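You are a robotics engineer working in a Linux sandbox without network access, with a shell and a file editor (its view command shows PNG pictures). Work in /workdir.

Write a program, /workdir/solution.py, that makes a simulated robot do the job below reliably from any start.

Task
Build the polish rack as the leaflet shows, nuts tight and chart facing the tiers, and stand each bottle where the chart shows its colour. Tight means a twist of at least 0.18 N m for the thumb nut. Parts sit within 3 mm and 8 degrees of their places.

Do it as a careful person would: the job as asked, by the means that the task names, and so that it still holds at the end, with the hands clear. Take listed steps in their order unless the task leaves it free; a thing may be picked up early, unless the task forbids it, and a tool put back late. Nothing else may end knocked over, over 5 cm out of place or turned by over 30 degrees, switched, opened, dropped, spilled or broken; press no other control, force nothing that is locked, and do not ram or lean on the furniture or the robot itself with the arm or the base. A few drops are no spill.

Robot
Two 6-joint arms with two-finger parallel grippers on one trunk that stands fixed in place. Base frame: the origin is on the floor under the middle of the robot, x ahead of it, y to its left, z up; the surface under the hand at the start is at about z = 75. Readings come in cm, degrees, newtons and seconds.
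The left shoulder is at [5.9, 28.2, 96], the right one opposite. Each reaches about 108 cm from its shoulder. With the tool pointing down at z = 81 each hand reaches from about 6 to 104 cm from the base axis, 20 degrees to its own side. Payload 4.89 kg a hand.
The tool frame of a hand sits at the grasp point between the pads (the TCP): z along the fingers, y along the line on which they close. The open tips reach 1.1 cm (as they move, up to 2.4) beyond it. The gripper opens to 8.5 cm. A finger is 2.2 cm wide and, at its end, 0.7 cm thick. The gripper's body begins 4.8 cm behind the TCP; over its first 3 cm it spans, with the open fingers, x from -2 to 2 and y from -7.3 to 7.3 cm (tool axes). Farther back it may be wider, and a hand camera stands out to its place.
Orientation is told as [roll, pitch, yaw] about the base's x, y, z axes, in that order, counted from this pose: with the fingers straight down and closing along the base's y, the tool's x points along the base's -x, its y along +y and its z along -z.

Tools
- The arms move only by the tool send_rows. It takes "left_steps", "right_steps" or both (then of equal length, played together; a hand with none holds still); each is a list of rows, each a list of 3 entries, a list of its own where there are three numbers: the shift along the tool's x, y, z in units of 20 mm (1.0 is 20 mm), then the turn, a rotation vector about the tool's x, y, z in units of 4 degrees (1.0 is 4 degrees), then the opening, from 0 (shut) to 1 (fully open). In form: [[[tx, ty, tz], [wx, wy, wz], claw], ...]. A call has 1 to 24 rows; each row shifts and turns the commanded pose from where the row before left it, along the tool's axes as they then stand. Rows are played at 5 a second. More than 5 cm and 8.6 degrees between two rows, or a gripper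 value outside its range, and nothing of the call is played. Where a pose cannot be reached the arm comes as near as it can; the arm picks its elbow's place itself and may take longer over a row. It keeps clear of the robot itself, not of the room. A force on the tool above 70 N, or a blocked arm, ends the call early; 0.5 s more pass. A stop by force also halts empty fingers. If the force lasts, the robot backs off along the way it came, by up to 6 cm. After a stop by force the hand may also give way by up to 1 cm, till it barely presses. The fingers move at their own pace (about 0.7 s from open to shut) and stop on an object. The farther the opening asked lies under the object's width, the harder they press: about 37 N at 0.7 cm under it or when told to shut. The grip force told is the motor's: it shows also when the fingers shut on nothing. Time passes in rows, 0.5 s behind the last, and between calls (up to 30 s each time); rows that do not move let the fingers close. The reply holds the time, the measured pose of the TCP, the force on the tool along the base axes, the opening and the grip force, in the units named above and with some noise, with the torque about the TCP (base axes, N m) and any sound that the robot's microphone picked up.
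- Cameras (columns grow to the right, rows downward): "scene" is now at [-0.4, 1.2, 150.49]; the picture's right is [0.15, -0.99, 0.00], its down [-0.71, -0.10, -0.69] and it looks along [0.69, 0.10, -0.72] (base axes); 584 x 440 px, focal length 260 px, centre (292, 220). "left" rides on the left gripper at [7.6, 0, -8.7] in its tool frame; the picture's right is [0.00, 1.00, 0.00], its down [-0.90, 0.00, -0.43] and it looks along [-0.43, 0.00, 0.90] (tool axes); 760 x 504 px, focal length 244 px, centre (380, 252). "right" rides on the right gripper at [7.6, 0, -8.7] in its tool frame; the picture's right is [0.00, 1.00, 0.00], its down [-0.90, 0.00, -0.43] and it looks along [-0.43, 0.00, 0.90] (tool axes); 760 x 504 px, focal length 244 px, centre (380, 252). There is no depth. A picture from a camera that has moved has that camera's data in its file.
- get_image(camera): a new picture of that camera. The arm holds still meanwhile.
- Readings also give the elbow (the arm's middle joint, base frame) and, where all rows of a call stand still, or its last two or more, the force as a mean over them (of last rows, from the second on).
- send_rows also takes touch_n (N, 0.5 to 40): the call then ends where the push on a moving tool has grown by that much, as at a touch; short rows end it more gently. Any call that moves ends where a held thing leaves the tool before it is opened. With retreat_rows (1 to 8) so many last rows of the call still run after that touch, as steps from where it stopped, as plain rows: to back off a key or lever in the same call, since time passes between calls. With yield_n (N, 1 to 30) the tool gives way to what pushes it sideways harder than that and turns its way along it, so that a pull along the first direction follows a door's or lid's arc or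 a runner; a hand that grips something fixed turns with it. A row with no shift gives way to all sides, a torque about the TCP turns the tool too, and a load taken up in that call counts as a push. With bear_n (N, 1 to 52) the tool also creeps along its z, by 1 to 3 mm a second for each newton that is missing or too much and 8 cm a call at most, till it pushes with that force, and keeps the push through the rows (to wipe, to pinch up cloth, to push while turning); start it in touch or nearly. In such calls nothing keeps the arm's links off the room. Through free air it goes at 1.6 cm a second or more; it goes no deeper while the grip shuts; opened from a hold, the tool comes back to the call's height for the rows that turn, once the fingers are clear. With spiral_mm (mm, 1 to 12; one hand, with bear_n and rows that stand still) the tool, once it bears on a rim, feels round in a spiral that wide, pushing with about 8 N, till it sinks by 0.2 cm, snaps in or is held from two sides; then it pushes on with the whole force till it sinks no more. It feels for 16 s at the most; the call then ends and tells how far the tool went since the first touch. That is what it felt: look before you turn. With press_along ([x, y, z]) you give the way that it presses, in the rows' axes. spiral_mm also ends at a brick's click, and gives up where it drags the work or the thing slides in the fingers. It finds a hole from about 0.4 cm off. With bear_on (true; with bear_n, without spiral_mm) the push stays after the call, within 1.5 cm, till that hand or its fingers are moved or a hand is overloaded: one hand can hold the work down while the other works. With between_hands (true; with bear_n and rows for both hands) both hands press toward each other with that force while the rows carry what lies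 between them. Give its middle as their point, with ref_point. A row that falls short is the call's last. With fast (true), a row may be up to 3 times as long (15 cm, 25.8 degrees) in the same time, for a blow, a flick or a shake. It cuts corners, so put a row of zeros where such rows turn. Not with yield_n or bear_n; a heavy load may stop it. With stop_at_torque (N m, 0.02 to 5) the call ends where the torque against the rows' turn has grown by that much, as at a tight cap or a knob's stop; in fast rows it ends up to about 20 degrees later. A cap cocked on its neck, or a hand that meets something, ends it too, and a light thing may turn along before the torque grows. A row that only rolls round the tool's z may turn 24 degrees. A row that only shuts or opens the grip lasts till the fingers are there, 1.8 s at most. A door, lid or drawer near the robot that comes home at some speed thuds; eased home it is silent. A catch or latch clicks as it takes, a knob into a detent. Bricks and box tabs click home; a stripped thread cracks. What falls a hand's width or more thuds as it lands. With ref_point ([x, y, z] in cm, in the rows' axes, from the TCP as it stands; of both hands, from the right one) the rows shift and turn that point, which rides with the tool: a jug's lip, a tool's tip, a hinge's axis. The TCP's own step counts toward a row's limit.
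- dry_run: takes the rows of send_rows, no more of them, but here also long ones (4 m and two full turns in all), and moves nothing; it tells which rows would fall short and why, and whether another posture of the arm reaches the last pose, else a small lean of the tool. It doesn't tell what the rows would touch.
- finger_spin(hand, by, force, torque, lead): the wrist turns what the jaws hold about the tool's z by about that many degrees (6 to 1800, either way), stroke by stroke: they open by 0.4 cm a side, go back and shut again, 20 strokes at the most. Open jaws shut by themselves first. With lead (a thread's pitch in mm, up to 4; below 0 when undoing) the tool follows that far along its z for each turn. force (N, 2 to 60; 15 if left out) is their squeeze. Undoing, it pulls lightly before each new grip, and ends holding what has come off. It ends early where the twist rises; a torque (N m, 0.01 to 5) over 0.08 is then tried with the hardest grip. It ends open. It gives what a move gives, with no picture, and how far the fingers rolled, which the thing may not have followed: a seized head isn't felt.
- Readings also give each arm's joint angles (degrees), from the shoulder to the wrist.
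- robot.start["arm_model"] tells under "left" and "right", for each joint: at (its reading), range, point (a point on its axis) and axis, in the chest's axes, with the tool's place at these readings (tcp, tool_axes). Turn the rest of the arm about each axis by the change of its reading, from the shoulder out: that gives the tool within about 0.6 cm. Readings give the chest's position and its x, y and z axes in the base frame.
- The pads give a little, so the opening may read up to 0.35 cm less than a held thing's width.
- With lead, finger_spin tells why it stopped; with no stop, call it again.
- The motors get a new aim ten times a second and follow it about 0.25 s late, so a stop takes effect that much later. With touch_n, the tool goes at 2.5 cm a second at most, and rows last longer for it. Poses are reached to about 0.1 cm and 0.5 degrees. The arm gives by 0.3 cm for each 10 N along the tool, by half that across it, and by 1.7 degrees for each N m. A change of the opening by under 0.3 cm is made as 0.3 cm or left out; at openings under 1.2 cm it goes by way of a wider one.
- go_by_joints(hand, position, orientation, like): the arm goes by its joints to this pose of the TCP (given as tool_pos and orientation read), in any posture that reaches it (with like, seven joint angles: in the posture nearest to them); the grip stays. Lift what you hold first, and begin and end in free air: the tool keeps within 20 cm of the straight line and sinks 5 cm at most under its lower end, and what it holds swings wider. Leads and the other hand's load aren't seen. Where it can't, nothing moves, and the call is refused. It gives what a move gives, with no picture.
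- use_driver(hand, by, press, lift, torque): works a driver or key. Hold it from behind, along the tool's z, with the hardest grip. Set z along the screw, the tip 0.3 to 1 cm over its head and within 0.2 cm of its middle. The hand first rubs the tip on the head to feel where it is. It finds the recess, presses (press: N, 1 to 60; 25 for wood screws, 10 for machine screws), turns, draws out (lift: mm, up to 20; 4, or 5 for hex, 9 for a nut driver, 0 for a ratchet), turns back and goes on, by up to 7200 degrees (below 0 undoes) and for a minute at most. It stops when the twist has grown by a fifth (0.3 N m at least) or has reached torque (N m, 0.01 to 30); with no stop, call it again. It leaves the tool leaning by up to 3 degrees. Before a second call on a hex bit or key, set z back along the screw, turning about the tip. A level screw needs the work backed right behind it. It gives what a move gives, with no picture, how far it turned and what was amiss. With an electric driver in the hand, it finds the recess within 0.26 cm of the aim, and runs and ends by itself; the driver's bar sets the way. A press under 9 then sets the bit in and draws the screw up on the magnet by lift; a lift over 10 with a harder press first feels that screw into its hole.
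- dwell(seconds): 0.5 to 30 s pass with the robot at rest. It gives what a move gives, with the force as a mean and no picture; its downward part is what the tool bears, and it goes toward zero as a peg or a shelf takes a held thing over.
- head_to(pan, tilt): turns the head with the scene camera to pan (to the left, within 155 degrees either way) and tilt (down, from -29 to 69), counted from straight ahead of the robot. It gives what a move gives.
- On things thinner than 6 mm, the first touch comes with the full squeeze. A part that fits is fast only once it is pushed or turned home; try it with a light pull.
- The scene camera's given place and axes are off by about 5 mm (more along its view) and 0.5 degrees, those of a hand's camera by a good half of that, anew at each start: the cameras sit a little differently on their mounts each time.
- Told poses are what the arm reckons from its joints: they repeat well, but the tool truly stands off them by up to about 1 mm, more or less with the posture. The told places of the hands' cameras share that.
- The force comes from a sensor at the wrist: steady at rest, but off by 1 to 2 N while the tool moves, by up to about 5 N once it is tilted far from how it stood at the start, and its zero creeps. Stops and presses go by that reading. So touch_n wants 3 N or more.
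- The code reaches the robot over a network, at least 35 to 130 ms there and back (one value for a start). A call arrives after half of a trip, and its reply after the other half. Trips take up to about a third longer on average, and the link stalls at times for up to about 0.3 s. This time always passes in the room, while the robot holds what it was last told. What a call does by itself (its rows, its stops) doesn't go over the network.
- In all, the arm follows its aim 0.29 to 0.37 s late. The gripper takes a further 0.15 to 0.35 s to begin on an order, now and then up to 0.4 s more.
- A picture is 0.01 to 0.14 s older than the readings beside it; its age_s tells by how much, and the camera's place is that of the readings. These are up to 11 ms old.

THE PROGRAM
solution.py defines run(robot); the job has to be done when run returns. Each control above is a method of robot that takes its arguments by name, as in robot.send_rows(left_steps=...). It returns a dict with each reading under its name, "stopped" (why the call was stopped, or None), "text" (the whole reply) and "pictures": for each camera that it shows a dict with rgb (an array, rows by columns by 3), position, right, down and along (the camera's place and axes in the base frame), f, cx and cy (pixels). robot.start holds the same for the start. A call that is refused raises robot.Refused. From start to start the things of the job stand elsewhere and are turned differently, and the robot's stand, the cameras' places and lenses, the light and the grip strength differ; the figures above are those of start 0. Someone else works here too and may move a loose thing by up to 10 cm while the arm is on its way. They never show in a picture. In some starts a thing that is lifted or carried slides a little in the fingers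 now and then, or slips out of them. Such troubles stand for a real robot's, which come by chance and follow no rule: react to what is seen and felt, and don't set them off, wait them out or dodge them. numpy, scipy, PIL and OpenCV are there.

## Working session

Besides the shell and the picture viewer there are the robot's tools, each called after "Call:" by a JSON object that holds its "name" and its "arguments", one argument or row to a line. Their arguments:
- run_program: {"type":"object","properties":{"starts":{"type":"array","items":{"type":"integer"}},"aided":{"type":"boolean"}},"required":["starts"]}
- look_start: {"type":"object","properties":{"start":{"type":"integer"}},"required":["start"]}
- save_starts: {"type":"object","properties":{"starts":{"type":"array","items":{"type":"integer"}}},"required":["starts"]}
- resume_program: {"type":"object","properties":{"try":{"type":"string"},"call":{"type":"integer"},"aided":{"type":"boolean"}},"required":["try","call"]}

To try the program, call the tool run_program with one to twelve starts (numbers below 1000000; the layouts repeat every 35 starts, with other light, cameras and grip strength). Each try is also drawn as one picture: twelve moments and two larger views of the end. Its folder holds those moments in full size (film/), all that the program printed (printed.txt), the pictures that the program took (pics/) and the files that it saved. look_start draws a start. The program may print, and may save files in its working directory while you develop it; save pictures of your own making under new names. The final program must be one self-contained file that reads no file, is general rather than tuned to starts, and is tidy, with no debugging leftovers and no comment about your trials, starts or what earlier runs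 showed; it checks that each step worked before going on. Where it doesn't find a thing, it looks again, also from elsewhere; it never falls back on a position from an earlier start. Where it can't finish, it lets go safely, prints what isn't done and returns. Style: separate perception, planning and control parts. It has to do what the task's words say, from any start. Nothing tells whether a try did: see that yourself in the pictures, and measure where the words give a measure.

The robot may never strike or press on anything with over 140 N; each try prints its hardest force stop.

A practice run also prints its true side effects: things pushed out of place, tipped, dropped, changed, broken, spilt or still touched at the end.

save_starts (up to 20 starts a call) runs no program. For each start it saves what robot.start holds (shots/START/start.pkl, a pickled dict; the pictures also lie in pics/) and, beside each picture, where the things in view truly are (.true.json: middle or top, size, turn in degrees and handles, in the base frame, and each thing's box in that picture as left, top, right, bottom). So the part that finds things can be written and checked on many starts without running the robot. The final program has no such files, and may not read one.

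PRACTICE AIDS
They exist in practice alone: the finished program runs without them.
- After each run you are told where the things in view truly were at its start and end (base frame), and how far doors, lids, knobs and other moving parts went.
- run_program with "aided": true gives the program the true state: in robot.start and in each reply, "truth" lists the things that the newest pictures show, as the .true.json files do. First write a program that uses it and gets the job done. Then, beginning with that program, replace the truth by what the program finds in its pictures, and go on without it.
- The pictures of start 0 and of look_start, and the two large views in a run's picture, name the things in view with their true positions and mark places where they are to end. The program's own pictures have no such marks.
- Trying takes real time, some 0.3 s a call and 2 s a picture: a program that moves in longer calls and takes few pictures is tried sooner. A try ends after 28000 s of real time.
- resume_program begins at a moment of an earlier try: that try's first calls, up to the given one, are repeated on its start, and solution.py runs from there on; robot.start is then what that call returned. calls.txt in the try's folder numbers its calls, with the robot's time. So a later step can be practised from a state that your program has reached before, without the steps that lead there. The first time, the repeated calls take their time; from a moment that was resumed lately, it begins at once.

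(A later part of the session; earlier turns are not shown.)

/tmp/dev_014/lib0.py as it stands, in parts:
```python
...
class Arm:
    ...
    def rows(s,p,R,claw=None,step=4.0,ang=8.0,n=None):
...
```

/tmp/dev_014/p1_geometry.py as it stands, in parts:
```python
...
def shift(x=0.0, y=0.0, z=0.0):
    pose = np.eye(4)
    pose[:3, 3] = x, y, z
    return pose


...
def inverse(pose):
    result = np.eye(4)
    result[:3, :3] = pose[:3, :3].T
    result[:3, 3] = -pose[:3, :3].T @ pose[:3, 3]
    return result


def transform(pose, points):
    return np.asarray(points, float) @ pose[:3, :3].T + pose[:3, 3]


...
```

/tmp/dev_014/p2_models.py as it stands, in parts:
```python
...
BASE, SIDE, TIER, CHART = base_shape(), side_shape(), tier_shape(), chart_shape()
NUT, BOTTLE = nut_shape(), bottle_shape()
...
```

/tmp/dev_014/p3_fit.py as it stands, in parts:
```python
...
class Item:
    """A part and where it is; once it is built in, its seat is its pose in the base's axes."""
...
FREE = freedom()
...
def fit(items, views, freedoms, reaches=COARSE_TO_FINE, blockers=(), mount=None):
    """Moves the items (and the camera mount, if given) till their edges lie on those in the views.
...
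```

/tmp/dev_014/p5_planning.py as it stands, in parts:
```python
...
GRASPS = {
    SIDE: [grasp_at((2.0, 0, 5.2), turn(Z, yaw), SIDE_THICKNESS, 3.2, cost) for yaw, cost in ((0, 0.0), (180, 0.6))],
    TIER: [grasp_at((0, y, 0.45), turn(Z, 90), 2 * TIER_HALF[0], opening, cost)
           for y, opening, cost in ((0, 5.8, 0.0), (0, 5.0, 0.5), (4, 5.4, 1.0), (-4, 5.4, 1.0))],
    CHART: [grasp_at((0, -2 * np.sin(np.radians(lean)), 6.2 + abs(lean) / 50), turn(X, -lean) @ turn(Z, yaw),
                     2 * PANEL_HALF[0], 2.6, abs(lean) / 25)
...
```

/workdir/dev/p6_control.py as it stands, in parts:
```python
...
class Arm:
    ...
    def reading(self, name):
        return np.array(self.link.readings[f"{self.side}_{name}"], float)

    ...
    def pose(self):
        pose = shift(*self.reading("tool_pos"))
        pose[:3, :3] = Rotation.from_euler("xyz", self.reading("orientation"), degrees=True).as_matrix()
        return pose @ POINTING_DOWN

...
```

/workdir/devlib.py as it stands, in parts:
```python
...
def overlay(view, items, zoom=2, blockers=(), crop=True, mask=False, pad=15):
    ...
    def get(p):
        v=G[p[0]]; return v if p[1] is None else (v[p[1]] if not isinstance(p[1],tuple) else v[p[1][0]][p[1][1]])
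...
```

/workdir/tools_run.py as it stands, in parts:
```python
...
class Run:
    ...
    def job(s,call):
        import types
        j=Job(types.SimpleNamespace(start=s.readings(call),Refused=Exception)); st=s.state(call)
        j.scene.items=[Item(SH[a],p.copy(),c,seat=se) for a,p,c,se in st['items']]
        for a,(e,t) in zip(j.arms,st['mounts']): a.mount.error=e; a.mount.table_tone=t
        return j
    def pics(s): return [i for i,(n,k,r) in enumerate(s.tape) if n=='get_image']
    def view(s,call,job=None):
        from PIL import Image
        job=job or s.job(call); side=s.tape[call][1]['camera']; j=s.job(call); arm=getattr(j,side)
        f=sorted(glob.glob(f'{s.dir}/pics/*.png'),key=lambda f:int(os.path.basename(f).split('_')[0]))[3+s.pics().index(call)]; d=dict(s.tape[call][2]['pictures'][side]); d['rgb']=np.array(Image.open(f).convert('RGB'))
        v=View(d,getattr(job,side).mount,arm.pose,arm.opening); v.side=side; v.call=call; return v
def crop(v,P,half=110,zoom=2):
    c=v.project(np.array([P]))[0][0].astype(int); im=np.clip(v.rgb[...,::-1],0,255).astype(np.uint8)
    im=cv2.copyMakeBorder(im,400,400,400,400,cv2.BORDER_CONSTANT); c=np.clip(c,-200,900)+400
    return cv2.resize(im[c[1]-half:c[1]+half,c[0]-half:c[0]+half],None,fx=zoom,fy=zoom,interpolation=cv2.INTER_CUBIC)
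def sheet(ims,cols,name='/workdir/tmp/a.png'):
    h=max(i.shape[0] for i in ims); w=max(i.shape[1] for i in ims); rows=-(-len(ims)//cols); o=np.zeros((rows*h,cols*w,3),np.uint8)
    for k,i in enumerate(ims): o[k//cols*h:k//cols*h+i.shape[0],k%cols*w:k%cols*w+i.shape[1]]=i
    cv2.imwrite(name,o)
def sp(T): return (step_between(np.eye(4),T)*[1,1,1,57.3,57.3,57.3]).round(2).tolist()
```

Call:
{"name": "run_program", "arguments": {
  "starts": [4,1,3,32],
  "aided": true
}}

```text
start 4: the program ran to its end; ended at 989 s after 541 calls; force stops 0; side effects: none; picture: runs/014_start4/film.png
truly, at the start (base frame, cm): slotted rack base middle [69.3, 5.0, 75.8], turned -91.0 degrees; stepped side middle [68.9, 48.4, 84.4], turned -101.0 degrees; stepped side middle [68.1, 43.9, 84.4], turned -101.0 degrees; bottle tier middle [67.0, 38.1, 76.9], turned -12.0 degrees; bottle tier middle [65.6, 31.0, 76.9], turned -11.0 degrees; bottle tier middle [57.0, 24.7, 76.9], turned 170.0 degrees; gel polish bottle middle [65.1, -25.1, 79.5], turned -11.0 degrees; gel polish bottle middle [59.2, -11.2, 79.5], turned -97.0 degrees; gel polish bottle middle [55.5, -17.0, 79.5], turned 47.0 degrees; gel polish bottle middle [66.5, -30.4, 79.5], turned -61.0 degrees; gel polish bottle middle [55.8, -24.8, 79.5], turned -58.0 degrees; gel polish bottle middle [65.9, -17.3, 79.5], turned -97.0 degrees; gel polish bottle middle [55.9, -30.7, 79.5], turned -21.0 degrees; gel polish bottle middle [73.6, -24.0, 79.5], turned -109.0 degrees; gel polish bottle middle [71.1, -15.9, 79.5], turned 99.0 degrees; colour chart middle [66.1, -35.3, 81.1], turned -179.0 degrees
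truly, at the end (base frame, cm): slotted rack base middle [69.4, 5.0, 75.8], turned -92.0 degrees; stepped side middle [69.6, 13.3, 83.6], turned -92.0 degrees; stepped side middle [69.2, -3.3, 83.6], turned -92.0 degrees; bottle tier middle [72.6, 4.8, 85.6], turned 89.0 degrees; bottle tier middle [68.0, 5.0, 82.4], turned 89.0 degrees; bottle tier middle [63.4, 5.2, 79.2], turned -91.0 degrees; gel polish bottle middle [63.5, 9.7, 82.4], turned -12.0 degrees; gel polish bottle middle [63.4, 5.1, 82.4], turned -103.0 degrees; gel polish bottle middle [63.3, 0.6, 82.4], turned 46.0 degrees; gel polish bottle middle [68.2, 9.5, 85.6], turned -60.0 degrees; gel polish bottle middle [68.1, 5.0, 85.6], turned -58.0 degrees; gel polish bottle middle [67.9, 0.3, 85.6], turned -99.0 degrees; gel polish bottle middle [72.8, 9.4, 88.8], turned -12.0 degrees; gel polish bottle middle [72.7, 4.9, 88.8], turned -109.0 degrees; gel polish bottle middle [72.5, 0.3, 88.8], turned 97.0 degrees; colour chart middle [76.3, 4.8, 94.8], turned -91.0 degrees
The rack is built and all bottles stand in their places.

start 1: the program ran to its end; ended at 236 s after 140 calls; force stops 0; side effects: none; picture: runs/014_start1/film.png
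truly, at the start (base frame, cm): slotted rack base middle [58.9, 5.9, 75.8], turned -2.0 degrees; stepped side middle [62.4, 46.9, 84.4], turned -87.0 degrees; stepped side middle [62.6, 42.5, 84.4], turned -87.0 degrees; bottle tier middle [62.9, 36.6, 76.9], turned 2.0 degrees; bottle tier middle [63.2, 29.3, 76.9], turned 3.0 degrees; bottle tier middle [72.7, 18.7, 76.8], turned -177.0 degrees; gel polish bottle middle [60.3, -22.5, 79.5], turned -18.0 degrees; gel polish bottle middle [56.7, -16.5, 79.5], turned -44.0 degrees; gel polish bottle middle [75.3, -29.9, 78.1], turned -42.0 degrees; gel polish bottle middle [54.9, -23.9, 79.5], turned -74.0 degrees; gel polish bottle middle [62.1, -10.9, 79.5], turned -91.0 degrees; gel polish bottle middle [43.9, -23.6, 76.3], turned 68.0 degrees; gel polish bottle middle [67.8, -4.1, 77.2], turned 176.0 degrees; gel polish bottle middle [68.1, -23.9, 79.5], turned -74.0 degrees; gel polish bottle middle [66.7, -17.6, 79.5], turned 60.0 degrees; colour chart middle [61.5, -35.7, 81.1], turned 180.0 degrees
truly, at the end (base frame, cm): slotted rack base middle [58.9, 5.9, 75.8], turned -2.0 degrees; stepped side middle [50.6, 6.1, 83.6], turned -2.0 degrees; stepped side middle [67.2, 5.6, 83.6], turned -2.0 degrees; bottle tier middle [62.9, 36.6, 76.9], turned 2.0 degrees; bottle tier middle [63.2, 29.3, 76.9], turned 3.0 degrees; bottle tier middle [72.7, 18.7, 76.8], turned -177.0 degrees; gel polish bottle middle [60.3, -22.5, 79.5], turned -18.0 degrees; gel polish bottle middle [56.7, -16.5, 79.5], turned -44.0 degrees; gel polish bottle middle [75.3, -29.9, 78.1], turned -42.0 degrees; gel polish bottle middle [54.9, -23.9, 79.5], turned -74.0 degrees; gel polish bottle middle [62.1, -10.9, 79.5], turned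 -91.0 degrees; gel polish bottle middle [43.9, -23.6, 76.3], turned 68.0 degrees; gel polish bottle middle [53.9, -12.2, 79.5], turned 78.0 degrees; gel polish bottle middle [68.1, -23.9, 79.5], turned -74.0 degrees; gel polish bottle middle [66.7, -17.6, 79.5], turned 60.0 degrees; colour chart middle [61.5, -35.7, 81.1], turned 180.0 degrees
bottom tier: the fingers met something on their way to the tier
bottom tier: the fingers met something on their way to the tier
bottom tier: the fingers met something on their way to the tier
bottom tier: the fingers met something on their way to the tier
bottom tier: the fingers met something on their way to the tier
bottom tier: the fingers met something on their way to the tier
bottom tier: the fingers met something on their way to the tier
bottom tier: the fingers met something on their way to the tier
Stopped: the bottom tier could not be put in its place.
Not done: bottom tier, middle tier, top tier, chart, left nut, right nut, black bottle, pink bottle, purple bottle, blue bottle, teal bottle, green bottle, yellow bottle, orange bottle, red bottle

start 3: the program ran to its end; ended at 1639 s after 891 calls; force stops 0; side effects: none; picture: runs/014_start3/film.png
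truly, at the start (base frame, cm): slotted rack base middle [53.7, 1.0, 75.8], turned 1.0 degrees; stepped side middle [54.6, 42.0, 84.4], turned -88.0 degrees; stepped side middle [54.7, 37.5, 84.4], turned -88.0 degrees; bottle tier middle [57.7, 32.6, 76.9], turned -173.0 degrees; bottle tier middle [55.1, 24.3, 76.9], turned 2.0 degrees; bottle tier middle [65.4, 15.4, 76.9], turned 168.0 degrees; gel polish bottle middle [65.9, -33.9, 79.5], turned -150.0 degrees; gel polish bottle middle [50.1, -9.1, 77.2], turned -12.0 degrees; gel polish bottle middle [60.9, -22.4, 79.5], turned -19.0 degrees; gel polish bottle middle [49.9, -28.9, 79.5], turned -74.0 degrees; gel polish bottle middle [64.2, -14.0, 79.5], turned 167.0 degrees; gel polish bottle middle [55.9, -23.9, 79.5], turned 91.0 degrees; gel polish bottle middle [40.1, -24.4, 76.3], turned 96.0 degrees; gel polish bottle middle [64.7, -27.8, 79.5], turned -115.0 degrees; gel polish bottle middle [58.0, -14.8, 79.5], turned -19.0 degrees; colour chart middle [56.5, -40.7, 81.1], turned -180.0 degrees
truly, at the end (base frame, cm): slotted rack base middle [53.7, 0.8, 75.8], turned 0.0 degrees; stepped side middle [45.4, 0.8, 83.6], turned 1.0 degrees; stepped side middle [62.0, 0.9, 83.6], turned 0.0 degrees; bottle tier middle [53.7, 4.0, 85.6], turned -180.0 degrees; bottle tier middle [53.7, -0.6, 82.4], turned 0.0 degrees; bottle tier middle [53.7, -5.2, 79.2], turned -180.0 degrees; gel polish bottle middle [49.2, -5.3, 82.4], turned 120.0 degrees; gel polish bottle middle [53.8, -5.2, 82.4], turned 148.0 degrees; gel polish bottle middle [58.3, -5.2, 82.4], turned 73.0 degrees; gel polish bottle middle [49.2, -0.6, 85.6], turned 16.0 degrees; gel polish bottle middle [53.6, -0.7, 85.6], turned -102.0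 degrees; gel polish bottle middle [58.4, -0.6, 85.6], turned -179.0 degrees; gel polish bottle middle [40.1, -24.4, 76.3], turned 96.0 degrees; gel polish bottle middle [64.7, -28.4, 79.5], turned -117.0 degrees; gel polish bottle middle [58.4, 4.0, 88.8], turned -108.0 degrees; colour chart middle [53.7, 7.7, 94.8], turned 1.0 degrees
and did not arrive: it fell short
purple bottle: the left hand did not arrive: it fell short
purple bottle: the left hand did not arrive: it fell short
purple bottle: the left hand did not arrive: it fell short
purple bottle: the left hand did not arrive: it fell short
purple bottle: the left hand did not arrive: it fell short
pink bottle: the pink bottle does not sit in the fingers as it should
pink bottle: the pink bottle does not sit in the fingers as it should
pink bottle: the pink bottle does not sit in the fingers as it should
pink bottle: the pink bottle does not sit in the fingers as it should
pink bottle: the pink bottle does not sit in the fingers as it should
pink bottle: the pink bottle does not sit in the fingers as it should
pink bottle: the pink bottle does not sit in the fingers as it should
pink bottle: the pink bottle does not sit in the fingers as it should
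purple bottle: the robot refused send_rows: row 1 steps farther than a row can; nothing moved
purple bottle: the left hand did not arrive: it fell short
purple bottle: the left hand did not arrive: it fell short
purple bottle: the left hand did not arrive: it fell short
purple bottle: the left hand did not arrive: it fell short
purple bottle: the left hand did not arrive: it fell short
purple bottle: the left hand did not arrive: it fell short
purple bottle: the left hand did not arrive: it fell short
pink bottle: the pink bottle does not sit in the fingers as it should
pink bottle: the pink bottle does not sit in the fingers as it should
pink bottle: the pink bottle does not sit in the fingers as it should
pink bottle: the pink bottle does not sit in the fingers as it should
pink bottle: the pink bottle does not sit in the fingers as it should
pink bottle: the pink bottle does not sit in the fingers as it should
pink bottle: the pink bottle does not sit in the fingers as it should
pink bottle: the pink bottle does not sit in the fingers as it should
purple bottle: the robot refused send_rows: row 1 steps farther than a row can; nothing moved
purple bottle: the left hand did not arrive: it fell short
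purple bottle: the left hand did not arrive: it fell short
purple bottle: the left hand did not arrive: it fell short
purple bottle: the left hand did not arrive: it fell short
purple bottle: the left hand did not arrive: it fell short
purple bottle: the left hand did not arrive: it fell short
purple bottle: the left hand did not arrive: it fell short
Not done: pink bottle, purple bottle

start 32: the program ran to its end; ended at 1124 s after 533 calls; force stops 0; side effects: none; picture: runs/014_start32/film.png
truly, at the start (base frame, cm): slotted rack base middle [69.5, 0.0, 75.8], turned -90.0 degrees; stepped side middle [63.5, 41.6, 84.4], turned -84.0 degrees; stepped side middle [63.9, 37.2, 84.4], turned -84.0 degrees; bottle tier middle [64.5, 31.3, 76.9], turned 5.0 degrees; bottle tier middle [65.3, 24.0, 76.9], turned 6.0 degrees; bottle tier middle [66.0, 16.8, 76.9], turned 7.0 degrees; gel polish bottle middle [68.6, -29.3, 79.5], turned 23.0 degrees; gel polish bottle middle [59.9, -16.5, 79.5], turned -98.0 degrees; gel polish bottle middle [75.2, -23.9, 79.5], turned -61.0 degrees; gel polish bottle middle [57.0, -32.1, 79.5], turned 142.0 degrees; gel polish bottle middle [80.3, -15.7, 77.9], turned -72.0 degrees; gel polish bottle middle [66.5, -22.7, 79.5], turned -98.0 degrees; gel polish bottle middle [56.4, -21.7, 79.5], turned 85.0 degrees; gel polish bottle middle [75.5, -35.2, 79.5], turned -9.0 degrees; gel polish bottle middle [49.3, -27.3, 76.3], turned -90.0 degrees; colour chart middle [66.5, -40.7, 81.1], turned 180.0 degrees
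truly, at the end (base frame, cm): slotted rack base middle [69.6, 0.0, 75.8], turned -90.0 degrees; stepped side middle [69.7, 8.3, 83.6], turned -90.0 degrees; stepped side middle [69.6, -8.3, 83.6], turned -90.0 degrees; bottle tier middle [72.8, 0.0, 85.6], turned -90.0 degrees; bottle tier middle [68.3, 0.0, 82.4], turned 90.0 degrees; bottle tier middle [63.7, 0.1, 79.2], turned -90.0 degrees; gel polish bottle middle [63.8, 4.7, 82.4], turned 23.0 degrees; gel polish bottle middle [63.7, 0.0, 82.4], turned -98.0 degrees; gel polish bottle middle [63.7, -4.6, 82.4], turned -62.0 degrees; gel polish bottle middle [68.3, 4.6, 85.6], turned 142.0 degrees; gel polish bottle middle [68.3, 0.0, 85.6], turned -45.0 degrees; gel polish bottle middle [68.3, -4.5, 85.6], turned -98.0 degrees; gel polish bottle middle [72.7, 4.6, 88.8], turned 84.0 degrees; gel polish bottle middle [72.9, 0.0, 88.8], turned -11.0 degrees; gel polish bottle middle [49.3, -27.3, 76.3], turned -90.0 degrees; colour chart middle [76.6, -0.1, 94.8], turned -90.0 degrees
black bottle: the robot refused send_rows: row 1 steps farther than a row can; nothing moved
black bottle: the left hand did not arrive: it fell short
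black bottle: the left hand did not arrive: it fell short
black bottle: the left hand did not arrive: it fell short
black bottle: the left hand did not arrive: it fell short
black bottle: the left hand did not arrive: it fell short
black bottle: the left hand did not arrive: it fell short
black bottle: the left hand did not arrive: it fell short
teal bottle: the teal bottle does not go into its place
teal bottle: the teal bottle is not where it was
black bottle: the robot refused send_rows: row 1 steps farther than a row can; nothing moved
black bottle: the left hand did not arrive: it fell short
black bottle: the left hand did not arrive: it fell short
black bottle: the left hand did not arrive: it fell short
black bottle: the left hand did not arrive: it fell short
black bottle: the left hand did not arrive: it fell short
black bottle: the left hand did not arrive: it fell short
black bottle: the left hand did not arrive: it fell short
black bottle: the robot refused send_rows: row 1 steps farther than a row can; nothing moved
black bottle: the left hand did not arrive: it fell short
black bottle: the left hand did not arrive: it fell short
black bottle: the left hand did not arrive: it fell short
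black bottle: the left hand did not arrive: it fell short
black bottle: the left hand did not arrive: it fell short
black bottle: the left hand did not arrive: it fell short
black bottle: the left hand did not arrive: it fell short
Not done: black bottle
```

```bash
cd /workdir; grep -n -A22 "===== bottom tier" runs/014_start1/log.txt | head -24 | cut -c1-220; echo; grep -n -A14 "===== black" runs/014_start32/log.txt | head -24 | cut -c1-260
```

```text
62:[83 163s] >attempt ===== bottom tier
63-[83 163s]  plan tier NO PLAN gap 0.2 goals 1 
64-[83 163s]  plan tier NO PLAN gap 0.2 goals 2 
65-[83 163s]  plan tier [72.79, 19.04, 75.89] [0.0, -24.58, 92.51] s=1.00 left c=0.0 w=4.2 ['yaw 3 lean 25 gap -0.1', 'yaw -2 lean 0 gap 2.0'] 
66-[87 170s]  confirm True tier [72.76, 19.13, 75.92] [0.02, 25.31, -87.36] s=0.96 moved [-0.09, -0.03, -0.01, -0.03, 0.72, 0.12] 
67-[89 174s]  follow STOP stopped in row 6 (left hand): the force on the tool changed by as much F[0.5, 0.6, 1.4] M[-0.13, 0.1, -0.02] o5.84 
68-[90 175s] !!take the fingers met something on their way to the tier
69-[90 175s] >recover .
70:[90 175s] >attempt ===== bottom tier
71-[90 175s]  plan tier NO PLAN gap 0.2 goals 1 
72-[90 175s]  plan tier NO PLAN gap 0.2 goals 2 
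73-[90 175s]  plan tier [72.76, 19.13, 75.92] [0.02, 25.31, -87.36] s=0.96 left c=0.0 w=4.2 ['yaw 3 lean 25 gap -0.1', 'yaw -2 lean 0 gap 2.0'] 
74-[94 178s]  confirm True tier [72.76, 19.11, 75.95] [-0.26, 25.56, -87.45] s=0.96 moved [0.0, 0.0, 0.04, -0.24, 0.25, -0.08] 
75-[96 182s]  follow STOP stopped in row 6 (left hand): the force on the tool changed by as much F[0.3, 0.0, 1.2] M[-0.06, 0.03, 0.0] o5.84 
76-[97 184s] !!take the fingers met something on their way to the tier
77-[97 184s] >recover .
78:[97 184s] >attempt ===== bottom tier
79-[97 184s]  plan tier NO PLAN gap 0.2 goals 1 
80-[97 184s]  plan tier NO PLAN gap 0.2 goals 2 
81-[97 184s]  plan tier [72.76, 19.11, 75.95] [-0.26, 25.56, -87.45] s=0.96 left c=0.0 w=4.2 ['yaw 3 lean 26 gap -0.1', 'yaw -2 lean 0 gap 2.0'] 
82-[101 186s]  confirm True tier [72.76, 19.12, 75.92] [-0.15, 25.24, -87.45] s=1.00 moved [0.0, -0.0, -0.03, 0.11, -0.31, 0.0] 
83-[103 190s]  follow STOP stopped in row 6 (left hand): the force on the tool changed by as much F[0.2, -0.3, 1.3] M[0.01, 0.05, -0.01] o5.84 
84-[104 192s] !!take the fingers met something on their way to the tier
85-[104 192s] >recover .

132:[310 686s] >attempt ===== black bottle
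133-[310 686s]  plan bottle black [52.93, -27.18, 76.49] [108.34, -79.28, -106.83] s=0.89 left c=0.6 w=1.6 ['yaw -179 lean 48 gap 2.0', 'yaw 0 lean 45 gap 1.8'] 
134-[313 697s] !!follow the robot refused send_rows: row 1 steps farther than a row can; nothing moved
135-[313 697s] >recover .
136:[313 697s] >attempt ===== black bottle
137-[313 697s]  plan bottle black [52.93, -27.18, 76.49] [-180.0, 86.65, 1.21] s=0.89 left c=0.6 w=1.6 ['yaw -179 lean 48 gap 2.0', 'yaw 0 lean 45 gap 1.8'] 
138-[314 698s] !!attempt the left hand did not arrive: it fell short
139-[314 698s] >recover .
140:[314 698s] >attempt ===== black bottle
141-[314 698s]  plan bottle black [52.93, -27.18, 76.49] [-180.0, 86.65, 1.21] s=0.89 left c=0.6 w=1.6 ['yaw -179 lean 48 gap 2.0', 'yaw 0 lean 45 gap 1.8'] 
142-[315 700s] !!attempt the left hand did not arrive: it fell short
143-[315 700s] >recover .
144:[315 700s] >attempt ===== black bottle
145-[315 700s]  plan bottle black [52.93, -27.18, 76.49] [-180.0, 86.65, 1.21] s=0.89 left c=0.6 w=1.6 ['yaw -179 lean 48 gap 2.0', 'yaw 0 lean 45 gap 1.8'] 
146-[316 702s] !!attempt the left hand did not arrive: it fell short
147-[316 702s] >recover .
148:[316 702s] >attempt ===== black bottle
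149-[316 702s]  plan bottle black [52.93, -27.18, 76.49] [-180.0, 86.65, 1.21] s=0.89 left c=0.6 w=1.6 ['yaw -179 lean 48 gap 2.0', 'yaw 0 lean 45 gap 1.8'] 
150-[317 704s] !!attempt the left hand did not arrive: it fell short
151-[317 704s] >recover .
152:[317 704s] >attempt ===== black bottle
153-[317 704s]  plan bottle black [52.93, -27.18, 76.49] [-180.0, 86.65, 1.21] s=0.89 left c=0.6 w=1.6 ['yaw -179 lean 48 gap 2.0', 'yaw 0 lean 45 gap 1.8'] 
154-[318 705s] !!attempt the left hand did not arrive: it fell short
155-[318 705s] >recover .
```

```bash
cd /workdir; cat > tmp/v1.py <<'E'
exec(open('/workdir/tools_run.py').read())
R=Run('014_start32')
for c in (311,312,313,314):
    n,k,r=R.tape[c]; rows=k.get('left_steps') or k.get('right_steps'); print(c,n,list(k),len(rows))
    if isinstance(r,dict): print(r['text'][:900] if c!=311 else '')
    else: print(r,rows[0])
R=Run('014_start1'); print(R.tape[89][2]['text'][:500])
j=R.job(87); v=R.view(87,j); t=[i for i in j.scene.items if i.shape is TIER]
ims=[crop(R.view(c,j),np.array([72.7,19,77]),125,2) for c in R.pics() if 83<c<=87]
sheet(ims,2)
E
python3 tmp/v1.py
```

```text
311 send_rows ['right_steps'] 13

312 send_rows ['left_steps'] 24
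time: 696.7
left_tool_pos: [37.87, -24.32, 91.99]
left_orientation: [15.3, 41.7, -156.6]
left_ft_force: [0.0, 2.3, -1.6]
left_ft_torque: [-0.24, -0.13, -0.24]
left_gripper_width: 3.12
left_grip_force: 0.1
left_joint angles: [65.9, 38.2, 0.0, 88.7, 147.6, 129.7, -104.0]
left_elbow: [16.11, 17.72, 129.39]
left hand out of reach, approached as far as the arm can: row 23 (row 23: the arm would meet the other arm; short by 1.0 cm and 2.0 degrees)
right_tool_pos: [59.48, -45.86, 109.15]
right_orientation: [-0.1, 0.1, -0.2]
right_ft_force: [0.2, 0.0, -0.2]
right_ft_torque: [-0.01, 0.02, 0.01]
right_gripper_width: 4.05
right_grip_force: 0.0
right_joint angles: [-18.5, 4.1, 0.0, 93.2, 97.3, 90.1, -18.3]
right_elbow: [9.11, -42.31, 138.4]
left joints allow a turn about the tool's z of: [70.0, -280.0]
chest position: [-0.02, -0.01, 95.99]
chest axes: [[1.0, -0.0001, 0.0001], [0.0001, 1.0, 0.0001], 
313 send_rows ['left_steps'] 4
row 1 steps farther than a row can; nothing moved [[-2.392895, 3.037445, -0.123296], [-0.12957, 1.102439, 4.093631], 0.36941176470588233]
314 send_rows ['left_steps'] 4
time: 698.5
left_tool_pos: [37.82, -24.37, 91.94]
left_orientation: [15.5, 41.7, -156.5]
left_ft_force: [0.2, 1.9, -1.5]
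left_ft_torque: [-0.18, -0.1, -0.18]
left_gripper_width: 3.12
left_grip_force: 0.1
left_joint angles: [66.0, 38.2, 0.0, 88.8, 147.7, 129.7, -104.0]
left_elbow: [16.11, 17.72, 129.39]
left hand out of reach, approached as far as the arm can: row 1 (row 1: the arm would meet the other arm; short by 2.6 cm and 4.0 degrees)
right_tool_pos: [59.49, -45.85, 109.15]
right_orientation: [-0.1, 0.1, -0.2]
right_ft_force: [0.3, 0.2, -0.3]
right_ft_torque: [-0.03, 0.03, 0.01]
right_gripper_width: 4.05
right_grip_force: 0.1
right_joint angles: [-18.5, 4.1, 0.0, 93.2, 97.3, 90.1, -18.4]
right_elbow: [9.11, -42.31, 138.4]
left joints allow a turn about the tool's z of: [70.0, -280.0]
chest position: [-0.01, 0.0, 95.99]
chest axes: [[1.0, 0.0, 0.0], [0.0, 1.0, 0.0], [0.0, 0.0, 1.0]]
h
time: 174.0
left_tool_pos: [72.85, 18.01, 82.09]
left_orientation: [25.0, 0.1, 2.8]
left_ft_force: [0.5, 0.6, 1.4]
left_ft_torque: [-0.13, 0.1, -0.02]
left_gripper_width: 5.84
left_grip_force: 0.1
left_joint angles: [16.7, 46.2, 0.0, 74.1, 111.4, 113.5, 21.4]
left_elbow: [35.2, 32.49, 125.4]
right_tool_pos: [49.09, -40.21, 108.95]
right_orientation: [0.1, -0.1, 0.1]
right_ft_force: [-0.4, 0.4, 0.1]
right_ft_torque: [-0.06, -0.05, 0.0]
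right_gripper_width: 3.2
right_grip_force: 0.0
right_joint an
```

View /workdir/tmp/a.png

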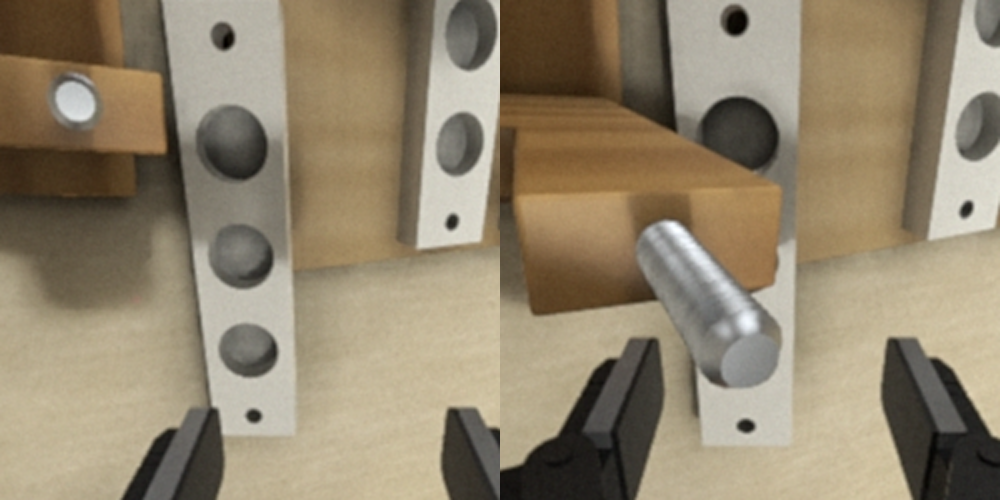

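```bash
cd /workdir; grep -A32 -m1 "===== teal" runs/014_start32/log.txt | cut -c1-200; echo; grep -A9 -m1 "===== pink" runs/014_start3/log.txt | cut -c1-200; python3 - <<'E'
exec(open('/workdir/tools_run.py').read())
R=Run('014_start4')
c=R.pics()[60]; r=R.tape[c][2]; print(r.keys()); print(r.get('truth')[:2] if r.get('truth') else None); print([k for k in R.tape[c-1][2].keys() if 'truth' in k])
E
```

```text
[370 804s] >attempt ===== teal bottle
[370 804s]  plan bottle teal [77.21, -15.72, 76.14] [11.15, 60.0, 12.67] s=0.85 right c=0.8 w=1.6 ['yaw -0 lean 1 gap 0.3', 'yaw -30 lean 60 gap 1.4'] 
[374 810s]  confirm True bottle teal [77.18, -15.71, 76.25] [-0.24, 60.55, -0.15] s=0.88 moved [-0.11, 0.01, 0.04, -0.24, -0.07, 0.0] 
[379 817s]  take F[-1.0, 0.0, -1.1] M[0.01, -0.16, -0.02] o1.67 
[381 822s]  measure_load slip [0.03, 0.0, 0.07, 0.0, 0.05, 0.0] s=0.59 F[1.5, -1.4, -6.1] M[-0.28, -0.4, -0.05] o1.67 
[381 822s]  track_rack True [0.0, 0.01, 0.03, 0.01, -0.01, -0.0] 
[383 826s]  follow STOP stopped in row 5 (right hand): the force on the tool changed by as muc F[0.2, -0.3, -5.2] M[-0.39, -0.65, -0.02] o1.67 
[383 826s]  lower_to h=1.47 F[0.2, -0.3, -5.2] M[-0.39, -0.65, -0.02] o1.67 
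[384 843s]  press_down (8, 3) {'spiral_mm': 3} z=83.32 F[0.4, -1.9, 0.5] M[-0.48, -0.73, -0.12] o1.67 
[384 843s]  insert False off [-0.07, -0.01, 1.28, 0.07, -0.55, -0.5] 
[385 843s]  measure_load slip [0.03, 0.0, 0.07, -0.0, 0.05, 0.0] s=0.48 F[0.4, -1.9, 0.5] M[-0.48, -0.73, -0.12] o1.67 
[385 843s]  track_rack True [-0.02, -0.02, 0.01, 0.01, -0.01, -0.16] 
[388 846s]  measure_load slip [0.03, 0.0, 0.07, 0.0, 0.05, -0.0] s=0.44 F[0.2, -0.3, -6.3] M[-0.36, -0.52, -0.08] o1.67 
[388 846s]  track_rack True [0.05, 0.01, 0.02, 0.0, -0.0, -0.02] 
[390 849s]  follow STOP stopped in row 5 (right hand): the force on the tool changed by as muc F[0.2, 0.1, -5.1] M[-0.39, -0.56, -0.11] o1.67 
[390 849s]  lower_to h=1.26 F[0.2, 0.1, -5.1] M[-0.39, -0.56, -0.11] o1.67 
[391 867s]  press_down (8, 3) {'spiral_mm': 5} z=83.19 F[2.7, 0.6, 1.7] M[-0.24, -0.82, -0.02] o1.67 
[391 867s]  insert False off [-0.11, -0.25, 1.12, 0.76, -0.52, 4.0] 
[392 867s]  measure_load slip [0.03, 0.0, 0.07, 0.0, 0.05, 0.0] s=0.66 F[2.7, 0.6, 1.7] M[-0.24, -0.82, -0.02] o1.67 
[392 867s]  track_rack True [-0.05, -0.07, -0.02, 0.01, -0.01, 0.08] 
[395 870s]  measure_load slip [0.03, 0.0, 0.07, 0.0, 0.05, 0.0] s=0.45 F[0.1, -0.7, -7.4] M[-0.41, -0.64, -0.02] o1.67 
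[395 870s]  track_rack True [0.03, -0.01, -0.01, 0.0, -0.0, -0.01] 
[397 873s]  follow STOP stopped in row 6 (right hand): the force on the tool changed by as muc F[1.0, -1.3, -5.2] M[-0.29, -0.58, 0.03] o1.67 
[397 873s]  lower_to h=1.21 F[1.0, -1.3, -5.2] M[-0.29, -0.58, 0.03] o1.67 
[398 891s]  press_down (8, 3) {'spiral_mm': 7} z=83.16 F[-6.4, -5.5, 2.3] M[-0.72, -0.33, -0.23] o1.67 
[398 891s]  insert False off [-0.35, 0.4, 1.12, -0.7, -0.06, 3.01] 
[399 891s]  measure_load slip [0.03, 0.0, 0.07, 0.0, 0.05, 0.0] s=0.62 F[-6.4, -5.5, 2.3] M[-0.72, -0.33, -0.23] o1.67 
[399 891s]  track_rack True [0.02, 0.03, 0.02, 0.01, -0.01, -0.03] 
[400 893s] !!attempt the teal bottle does not go into its place
[400 893s] >recover .
[402 896s]  measure_load slip [0.03, 0.0, 0.07, 0.0, 0.05, 0.0] s=0.37 F[2.6, -1.6, -6.3] M[0.13, -0.43, 0.15] o1.67 
[404 900s]  follow STOP stopped in row 7 (right hand): the force on the tool changed by as muc F[2.8, -1.7, -5.1] M[0.14, -0.45, 0.16] o1.67 
[404 900s]  lower_to h=-0.01 F[2.8, -1.7, -5.1] M[0.14, -0.45, 0.16] o1.67 

[316 680s] >attempt ===== pink bottle
[316 680s]  plan bottle pink [64.69, -27.8, 75.9] [0.0, 0.0, -0.04] s=0.85 right c=0.1 w=1.6 ['yaw -0 lean 0 gap 2.0', 'yaw -90 lean 0 gap 0.9'] 
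[320 686s]  confirm True bottle pink [64.53, -27.8, 76.08] [0.02, 1.18, -0.04] s=0.75 moved [-0.16, 0.01, 0.18, 0.02, 1.18, -0.0] 
[325 694s]  take F[-0.2, -0.5, -0.4] M[0.07, 0.0, 0.0] o1.71 
[328 700s] !!measure_load the pink bottle does not sit in the fingers as it should
[328 700s] >recover .
[330 705s]  measure_load slip [0.06, 0.0, -0.02, -0.0, 0.08, -0.0] s=0.72 F[0.3, -0.3, 0.0] M[0.06, 0.07, 0.02] o1.71 
[332 709s]  follow STOP stopped in row 6 (right hand): the force on the tool changed by as muc F[-0.4, -0.2, 0.6] M[0.04, -0.11, 0.02] o1.71 
[332 709s]  lower_to h=-0.01 F[-0.4, -0.2, 0.6] M[0.04, -0.11, 0.02] o1.71 
[334 712s] >attempt ===== pink bottle
dict_keys(['stopped', 'text', 'taken', 'truth', 'pictures'])
[{'name': 'slotted rack base', 'centre': [69.3, 5.0, 75.8], 'size': [22.0, 17.6, 1.6], 'yaw': -92.0, 'tilt': 0, 'foot_top_z': [75.0, 76.6]}, {'name': 'stepped side', 'centre': [69.5, 13.3, 83.6], 'size': [1.2, 16.4, 16.3], 'yaw': -92.0, 'tilt': 0, 'foot_top_z': [75.5, 91.8]}]
['truth']
```

```bash
cd /workdir; cat >> tools_run.py <<'E'
def held_truth(R,c,word='polish'):
    r=R.tape[c][2]; side=R.tape[c][1]['camera']; j=R.job(c); a=getattr(j,side); T=a.pose
    ts=[t for t in r.get('truth',[]) if word in t['name']]
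    if not ts: return None
    t=min(ts,key=lambda t:np.linalg.norm(T[:3,3]-t['centre'])); return t,transform(inverse(T),np.array(t['centre'])),a
E
cat > tmp/v2.py <<'E'
exec(open('/workdir/tools_run.py').read())
for name in ('014_start4','014_start3','014_start32'):
    R=Run(name); print(name); line=''; prev=None
    for c in R.pics():
        if c<250: continue
        h=held_truth(R,c)
        if not h: continue
        t,p,a=h
        if a.opening<2.95 and a.reading('grip_force')>5 and np.linalg.norm(p)<5:
            if prev is None or c-prev>8 : line+='\n'
            line+=f' [{c}] {p.round(1).tolist()} t{t["tilt"]}'; prev=c
    print(line[:1500])
E
python3 tmp/v2.py
```

```text
014_start4

 [399] [0.2, 0.1, 3.5] t1 [402] [0.1, -0.0, 3.5] t2
 [415] [0.2, 0.0, 3.4] t1 [418] [0.1, 0.1, 3.5] t2
 [431] [0.2, 0.0, 3.4] t1 [434] [0.0, 0.0, 3.4] t1
 [448] [0.1, -0.0, 3.4] t1 [451] [0.1, -0.0, 3.5] t1
 [464] [-0.1, 0.1, 3.1] t1 [467] [-0.0, -0.0, 3.1] t1
 [480] [0.0, -0.0, 3.2] t1 [483] [-0.1, -0.1, 3.2] t1
 [496] [0.2, 0.1, 3.4] t1 [499] [0.1, 0.0, 3.4] t1
 [512] [-0.0, 0.0, 3.2] t2 [515] [-0.0, 0.0, 3.2] t2
 [528] [-0.1, -0.0, 3.1] t2 [531] [-0.0, 0.0, 3.2] t2
014_start3

 [307] [0.0, 0.0, 3.2] t1 [311] [0.0, -0.0, 3.1] t1
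 [324] [-0.2, -0.0, 3.4] t0 [328] [-0.1, -0.0, 3.3] t1 [330] [-0.2, 0.0, 3.4] t0
 [342] [-0.0, 0.0, 3.2] t0 [346] [-0.1, -0.0, 3.2] t0 [348] [-0.1, -0.0, 3.2] t0
 [360] [-0.1, -0.0, 3.2] t0 [364] [-0.1, 0.0, 3.3] t0 [366] [-0.1, -0.1, 3.3] t1
 [378] [-0.0, -0.0, 3.3] t0 [382] [-0.0, -0.0, 3.2] t0 [384] [-0.0, 0.0, 3.3] t1
 [396] [-0.1, -0.0, 3.2] t0 [400] [-0.1, 0.0, 3.1] t0 [402] [-0.1, -0.0, 3.2] t0
 [414] [-0.2, -0.0, 3.1] t1 [418] [-0.2, -0.0, 3.2] t1 [420] [-0.1, -0.0, 3.2] t1
 [432] [-0.1, -0.0, 3.2] t0 [436] [-0.1, -0.0, 3.2] t0 [438] [-0.2, 0.0, 3.2] t1
 [450] [-0.1, -0.0, 3.3] t1 [454] [-0.0, -0.1, 3.2] t1 [456] [-0.1, -0.0, 3.3] t0
 [479] [0.2, -0.0, 3.4] t0 [482] [0.2, 0.0, 3.4] t0
 [495] [0.0, 0.0, 3.2] t1 [498] [-0.0, -0.0, 3.2] t1
 [511] [0.1, 0.0, 3.0] t1 [514] [0.1, 0.1, 3.1] t0
 [527] [0.2, 0.0, 3.3] t1 [530] [0.2, 0.1, 3.3] t3
 [543] [-0.1, -0.0, 3.2] t1 [546] [-0.1, -0.0, 3.2] t1
 [559] [0.0, 0.0, 3.2] t1 [562] [-0.0, -0.0, 3.2] t1
 [580] [-0.1, -0.0, 3.3] t0 [584] [-0.1, -0.0, 3.3] t1 [586] [-0.1, 0.0, 3.3] t0
 [598] [-0.2, -0.0, 3.5] t0 [602] [-0.2, -0.0, 3.6] t1 [604] [-0.2, -0.0, 3.6] t1
 [616] [-0.1, -0.0, 3.4] t0 [620] [-0.1, -0.0, 3.4] t1 [622] [-0.1, -0.1, 3.4] t0
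 [634] [-0.0, -0.0, 3.4] t0 [638] [-0.1, -0.0, 3.4] t1 [640] [-0.1, -0.1, 3.4] t0
 [652] [0.0, -0.0, 3.4] t1 [656] [-0.1, -0.0, 3.3] t1 [658] [-0.1, -0.1, 3.4] t1
 [670] [-0.0, 0.0, 3.2] t0 [674] [-0.0, 0.0, 3.2] t0 [676] [0.0, -0.0, 3.2
014_start32

 [329] [0.3, -0.0, 3.4] t0 [332] [0.3, -0.0, 3.7] t0
 [345] [0.2, 0.1, 3.4] t0 [348] [0.2, -0.0, 3.4] t0
 [362] [0.3, -0.0, 3.4] t0 [365] [0.3, -0.0, 3.4] t0
 [378] [1.6, -0.0, 3.1] t60 [381] [1.6, 0.0, 3.2] t1 [385] [1.4, 0.0, 3.3] t7 [388] [1.5, 0.0, 3.3] t7 [392] [1.4, -0.0, 3.2] t7 [395] [1.4, 0.0, 3.3] t6 [399] [1.3, -0.0, 3.2] t7 [402] [1.3, -0.0, 3.2] t7
 [425] [0.1, -0.1, 3.1] t1 [428] [0.2, 0.0, 3.1] t1
 [442] [0.1, -0.0, 3.2] t0 [445] [0.1, -0.0, 3.2] t0
 [458] [0.2, -0.1, 3.4] t1 [461] [0.2, 0.0, 3.4] t1
 [474] [0.1, -0.1, 3.2] t0 [477] [0.1, -0.1, 3.2] t0
 [490] [0.1, -0.0, 3.1] t1 [493] [0.0, -0.0, 3.1] t0
```

```bash
cd /workdir; cat > tmp/v3.py <<'E'
exec(open('/workdir/tools_run.py').read())
R=Run('014_start32')
for c in (374,378,381,385,388):
    t,p,a=held_truth(R,c); tiers=[x for x in R.tape[c][2]['truth'] if 'tier' in x['name']]
    print(c,t['centre'],t['tilt'],a.pose[:3,3].round(2),[x['centre'] for x in tiers][1:2])
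for c in (382,383,384): print(c,R.tape[c][2]['right_tool_pos'],R.tape[c][2]['right_orientation'],R.tape[c][2]['right_ft_force'])
print(R.tape[384][2]['text'].split('\n')[9][:400])
g=[g for g in GRASPS[BOTTLE] if abs(g.cost-0.8)<.01 and g.width<2]
for x in g: print(transform(inverse(x.tool),[0,0,3.6]))
ims=[]
for c in (374,378,381,385):
    v=R.view(c); ims.append(crop(v,np.array(held_truth(R,c)[0]['centre']),110,2))
R=Run('014_start3')
for c in (320,324,328,330):
    v=R.view(c); ims.append(crop(v,np.array(held_truth(R,c)[0]['centre']),73,3)[:440,:440])
sheet(ims,4)
E
python3 tmp/v3.py
```

```text
374 [80.3, -15.7, 77.9] 60 [ 82.02 -15.81  86.41] [[68.2, 0.1, 82.4]]
378 [80.3, -15.7, 77.9] 60 [ 81.95 -15.7   81.01] [[68.2, 0.1, 82.4]]
381 [68.4, 0.1, 89.4] 1 [66.71  1.08 92.39] [[68.2, 0.1, 82.4]]
385 [68.5, 0.0, 86.9] 7 [66.62  1.11 89.78] [[68.3, 0.0, 82.4]]
388 [68.6, 0.0, 89.6] 7 [66.73  1.04 92.53] [[68.3, 0.0, 82.4]]
382 [66.71, 1.06, 90.45] [0.0, -60.2, -30.4] [0.2, -1.3, -6.2]
383 [66.71, 1.07, 89.98] [0.1, -60.3, -30.5] [0.2, -0.3, -5.2]
384 [66.62, 1.11, 89.78] [0.2, -60.6, -30.9] [0.4, -1.9, 0.5]
left_elbow: [9.4, 42.39, 138.4]
[-0.21387935  0.          3.39786296]
[1.66782032 0.         3.00814607]
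```

View /workdir/tmp/a.png

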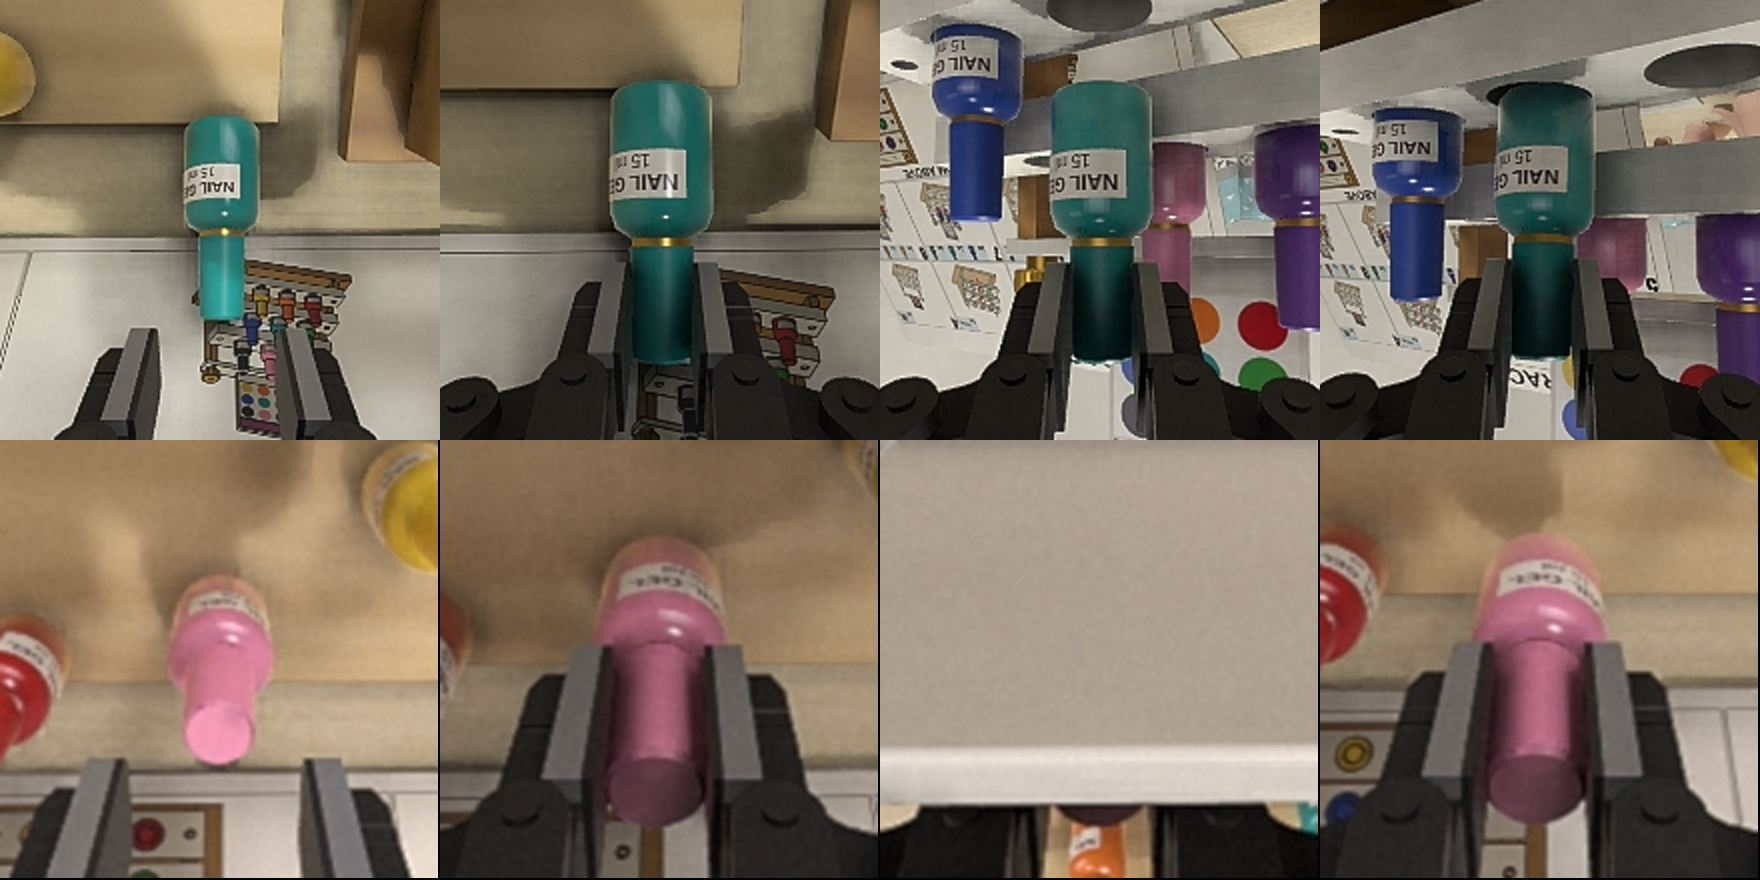

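```bash
cd /workdir; cat > tmp/v4.py <<'E'
exec(open('/workdir/tools_run.py').read())
R=Run('014_start32'); ims=[]
g=[g for g in GRASPS[BOTTLE] if abs(g.cost-0.8)<.01 and g.width<2][1]
for c in (378,381):
    v=R.view(c); b=Item(BOTTLE,v.tool@inverse(g.tool)); fit([b],[v],[FREE]); print(sp(inverse(g.tool)),sp(inverse(v.tool)@b.pose),b.support)
    ims.append(overlay(v,[b],5,pad=8))
R=Run('014_start4')
for c in (399,402,467):
    v=R.view(c); t,p,a=held_truth(R,c); b=Item(BOTTLE,shift(*(np.array(t['centre'])-3.6*Z)))
    ims.append(overlay(v,[b],6,pad=12))
sheet(ims,5)
E
python3 tmp/v4.py
```

```text
[4.79, 0.0, 4.81, -0.0, -120.01, -0.0] [5.16, -0.06, 3.74, -0.84, -105.99, -1.45] 0.8333333333333334
[4.79, 0.0, 4.81, -0.0, -120.01, -0.0] [5.25, 0.05, 3.66, 0.38, -104.34, 0.66] 0.765625
```

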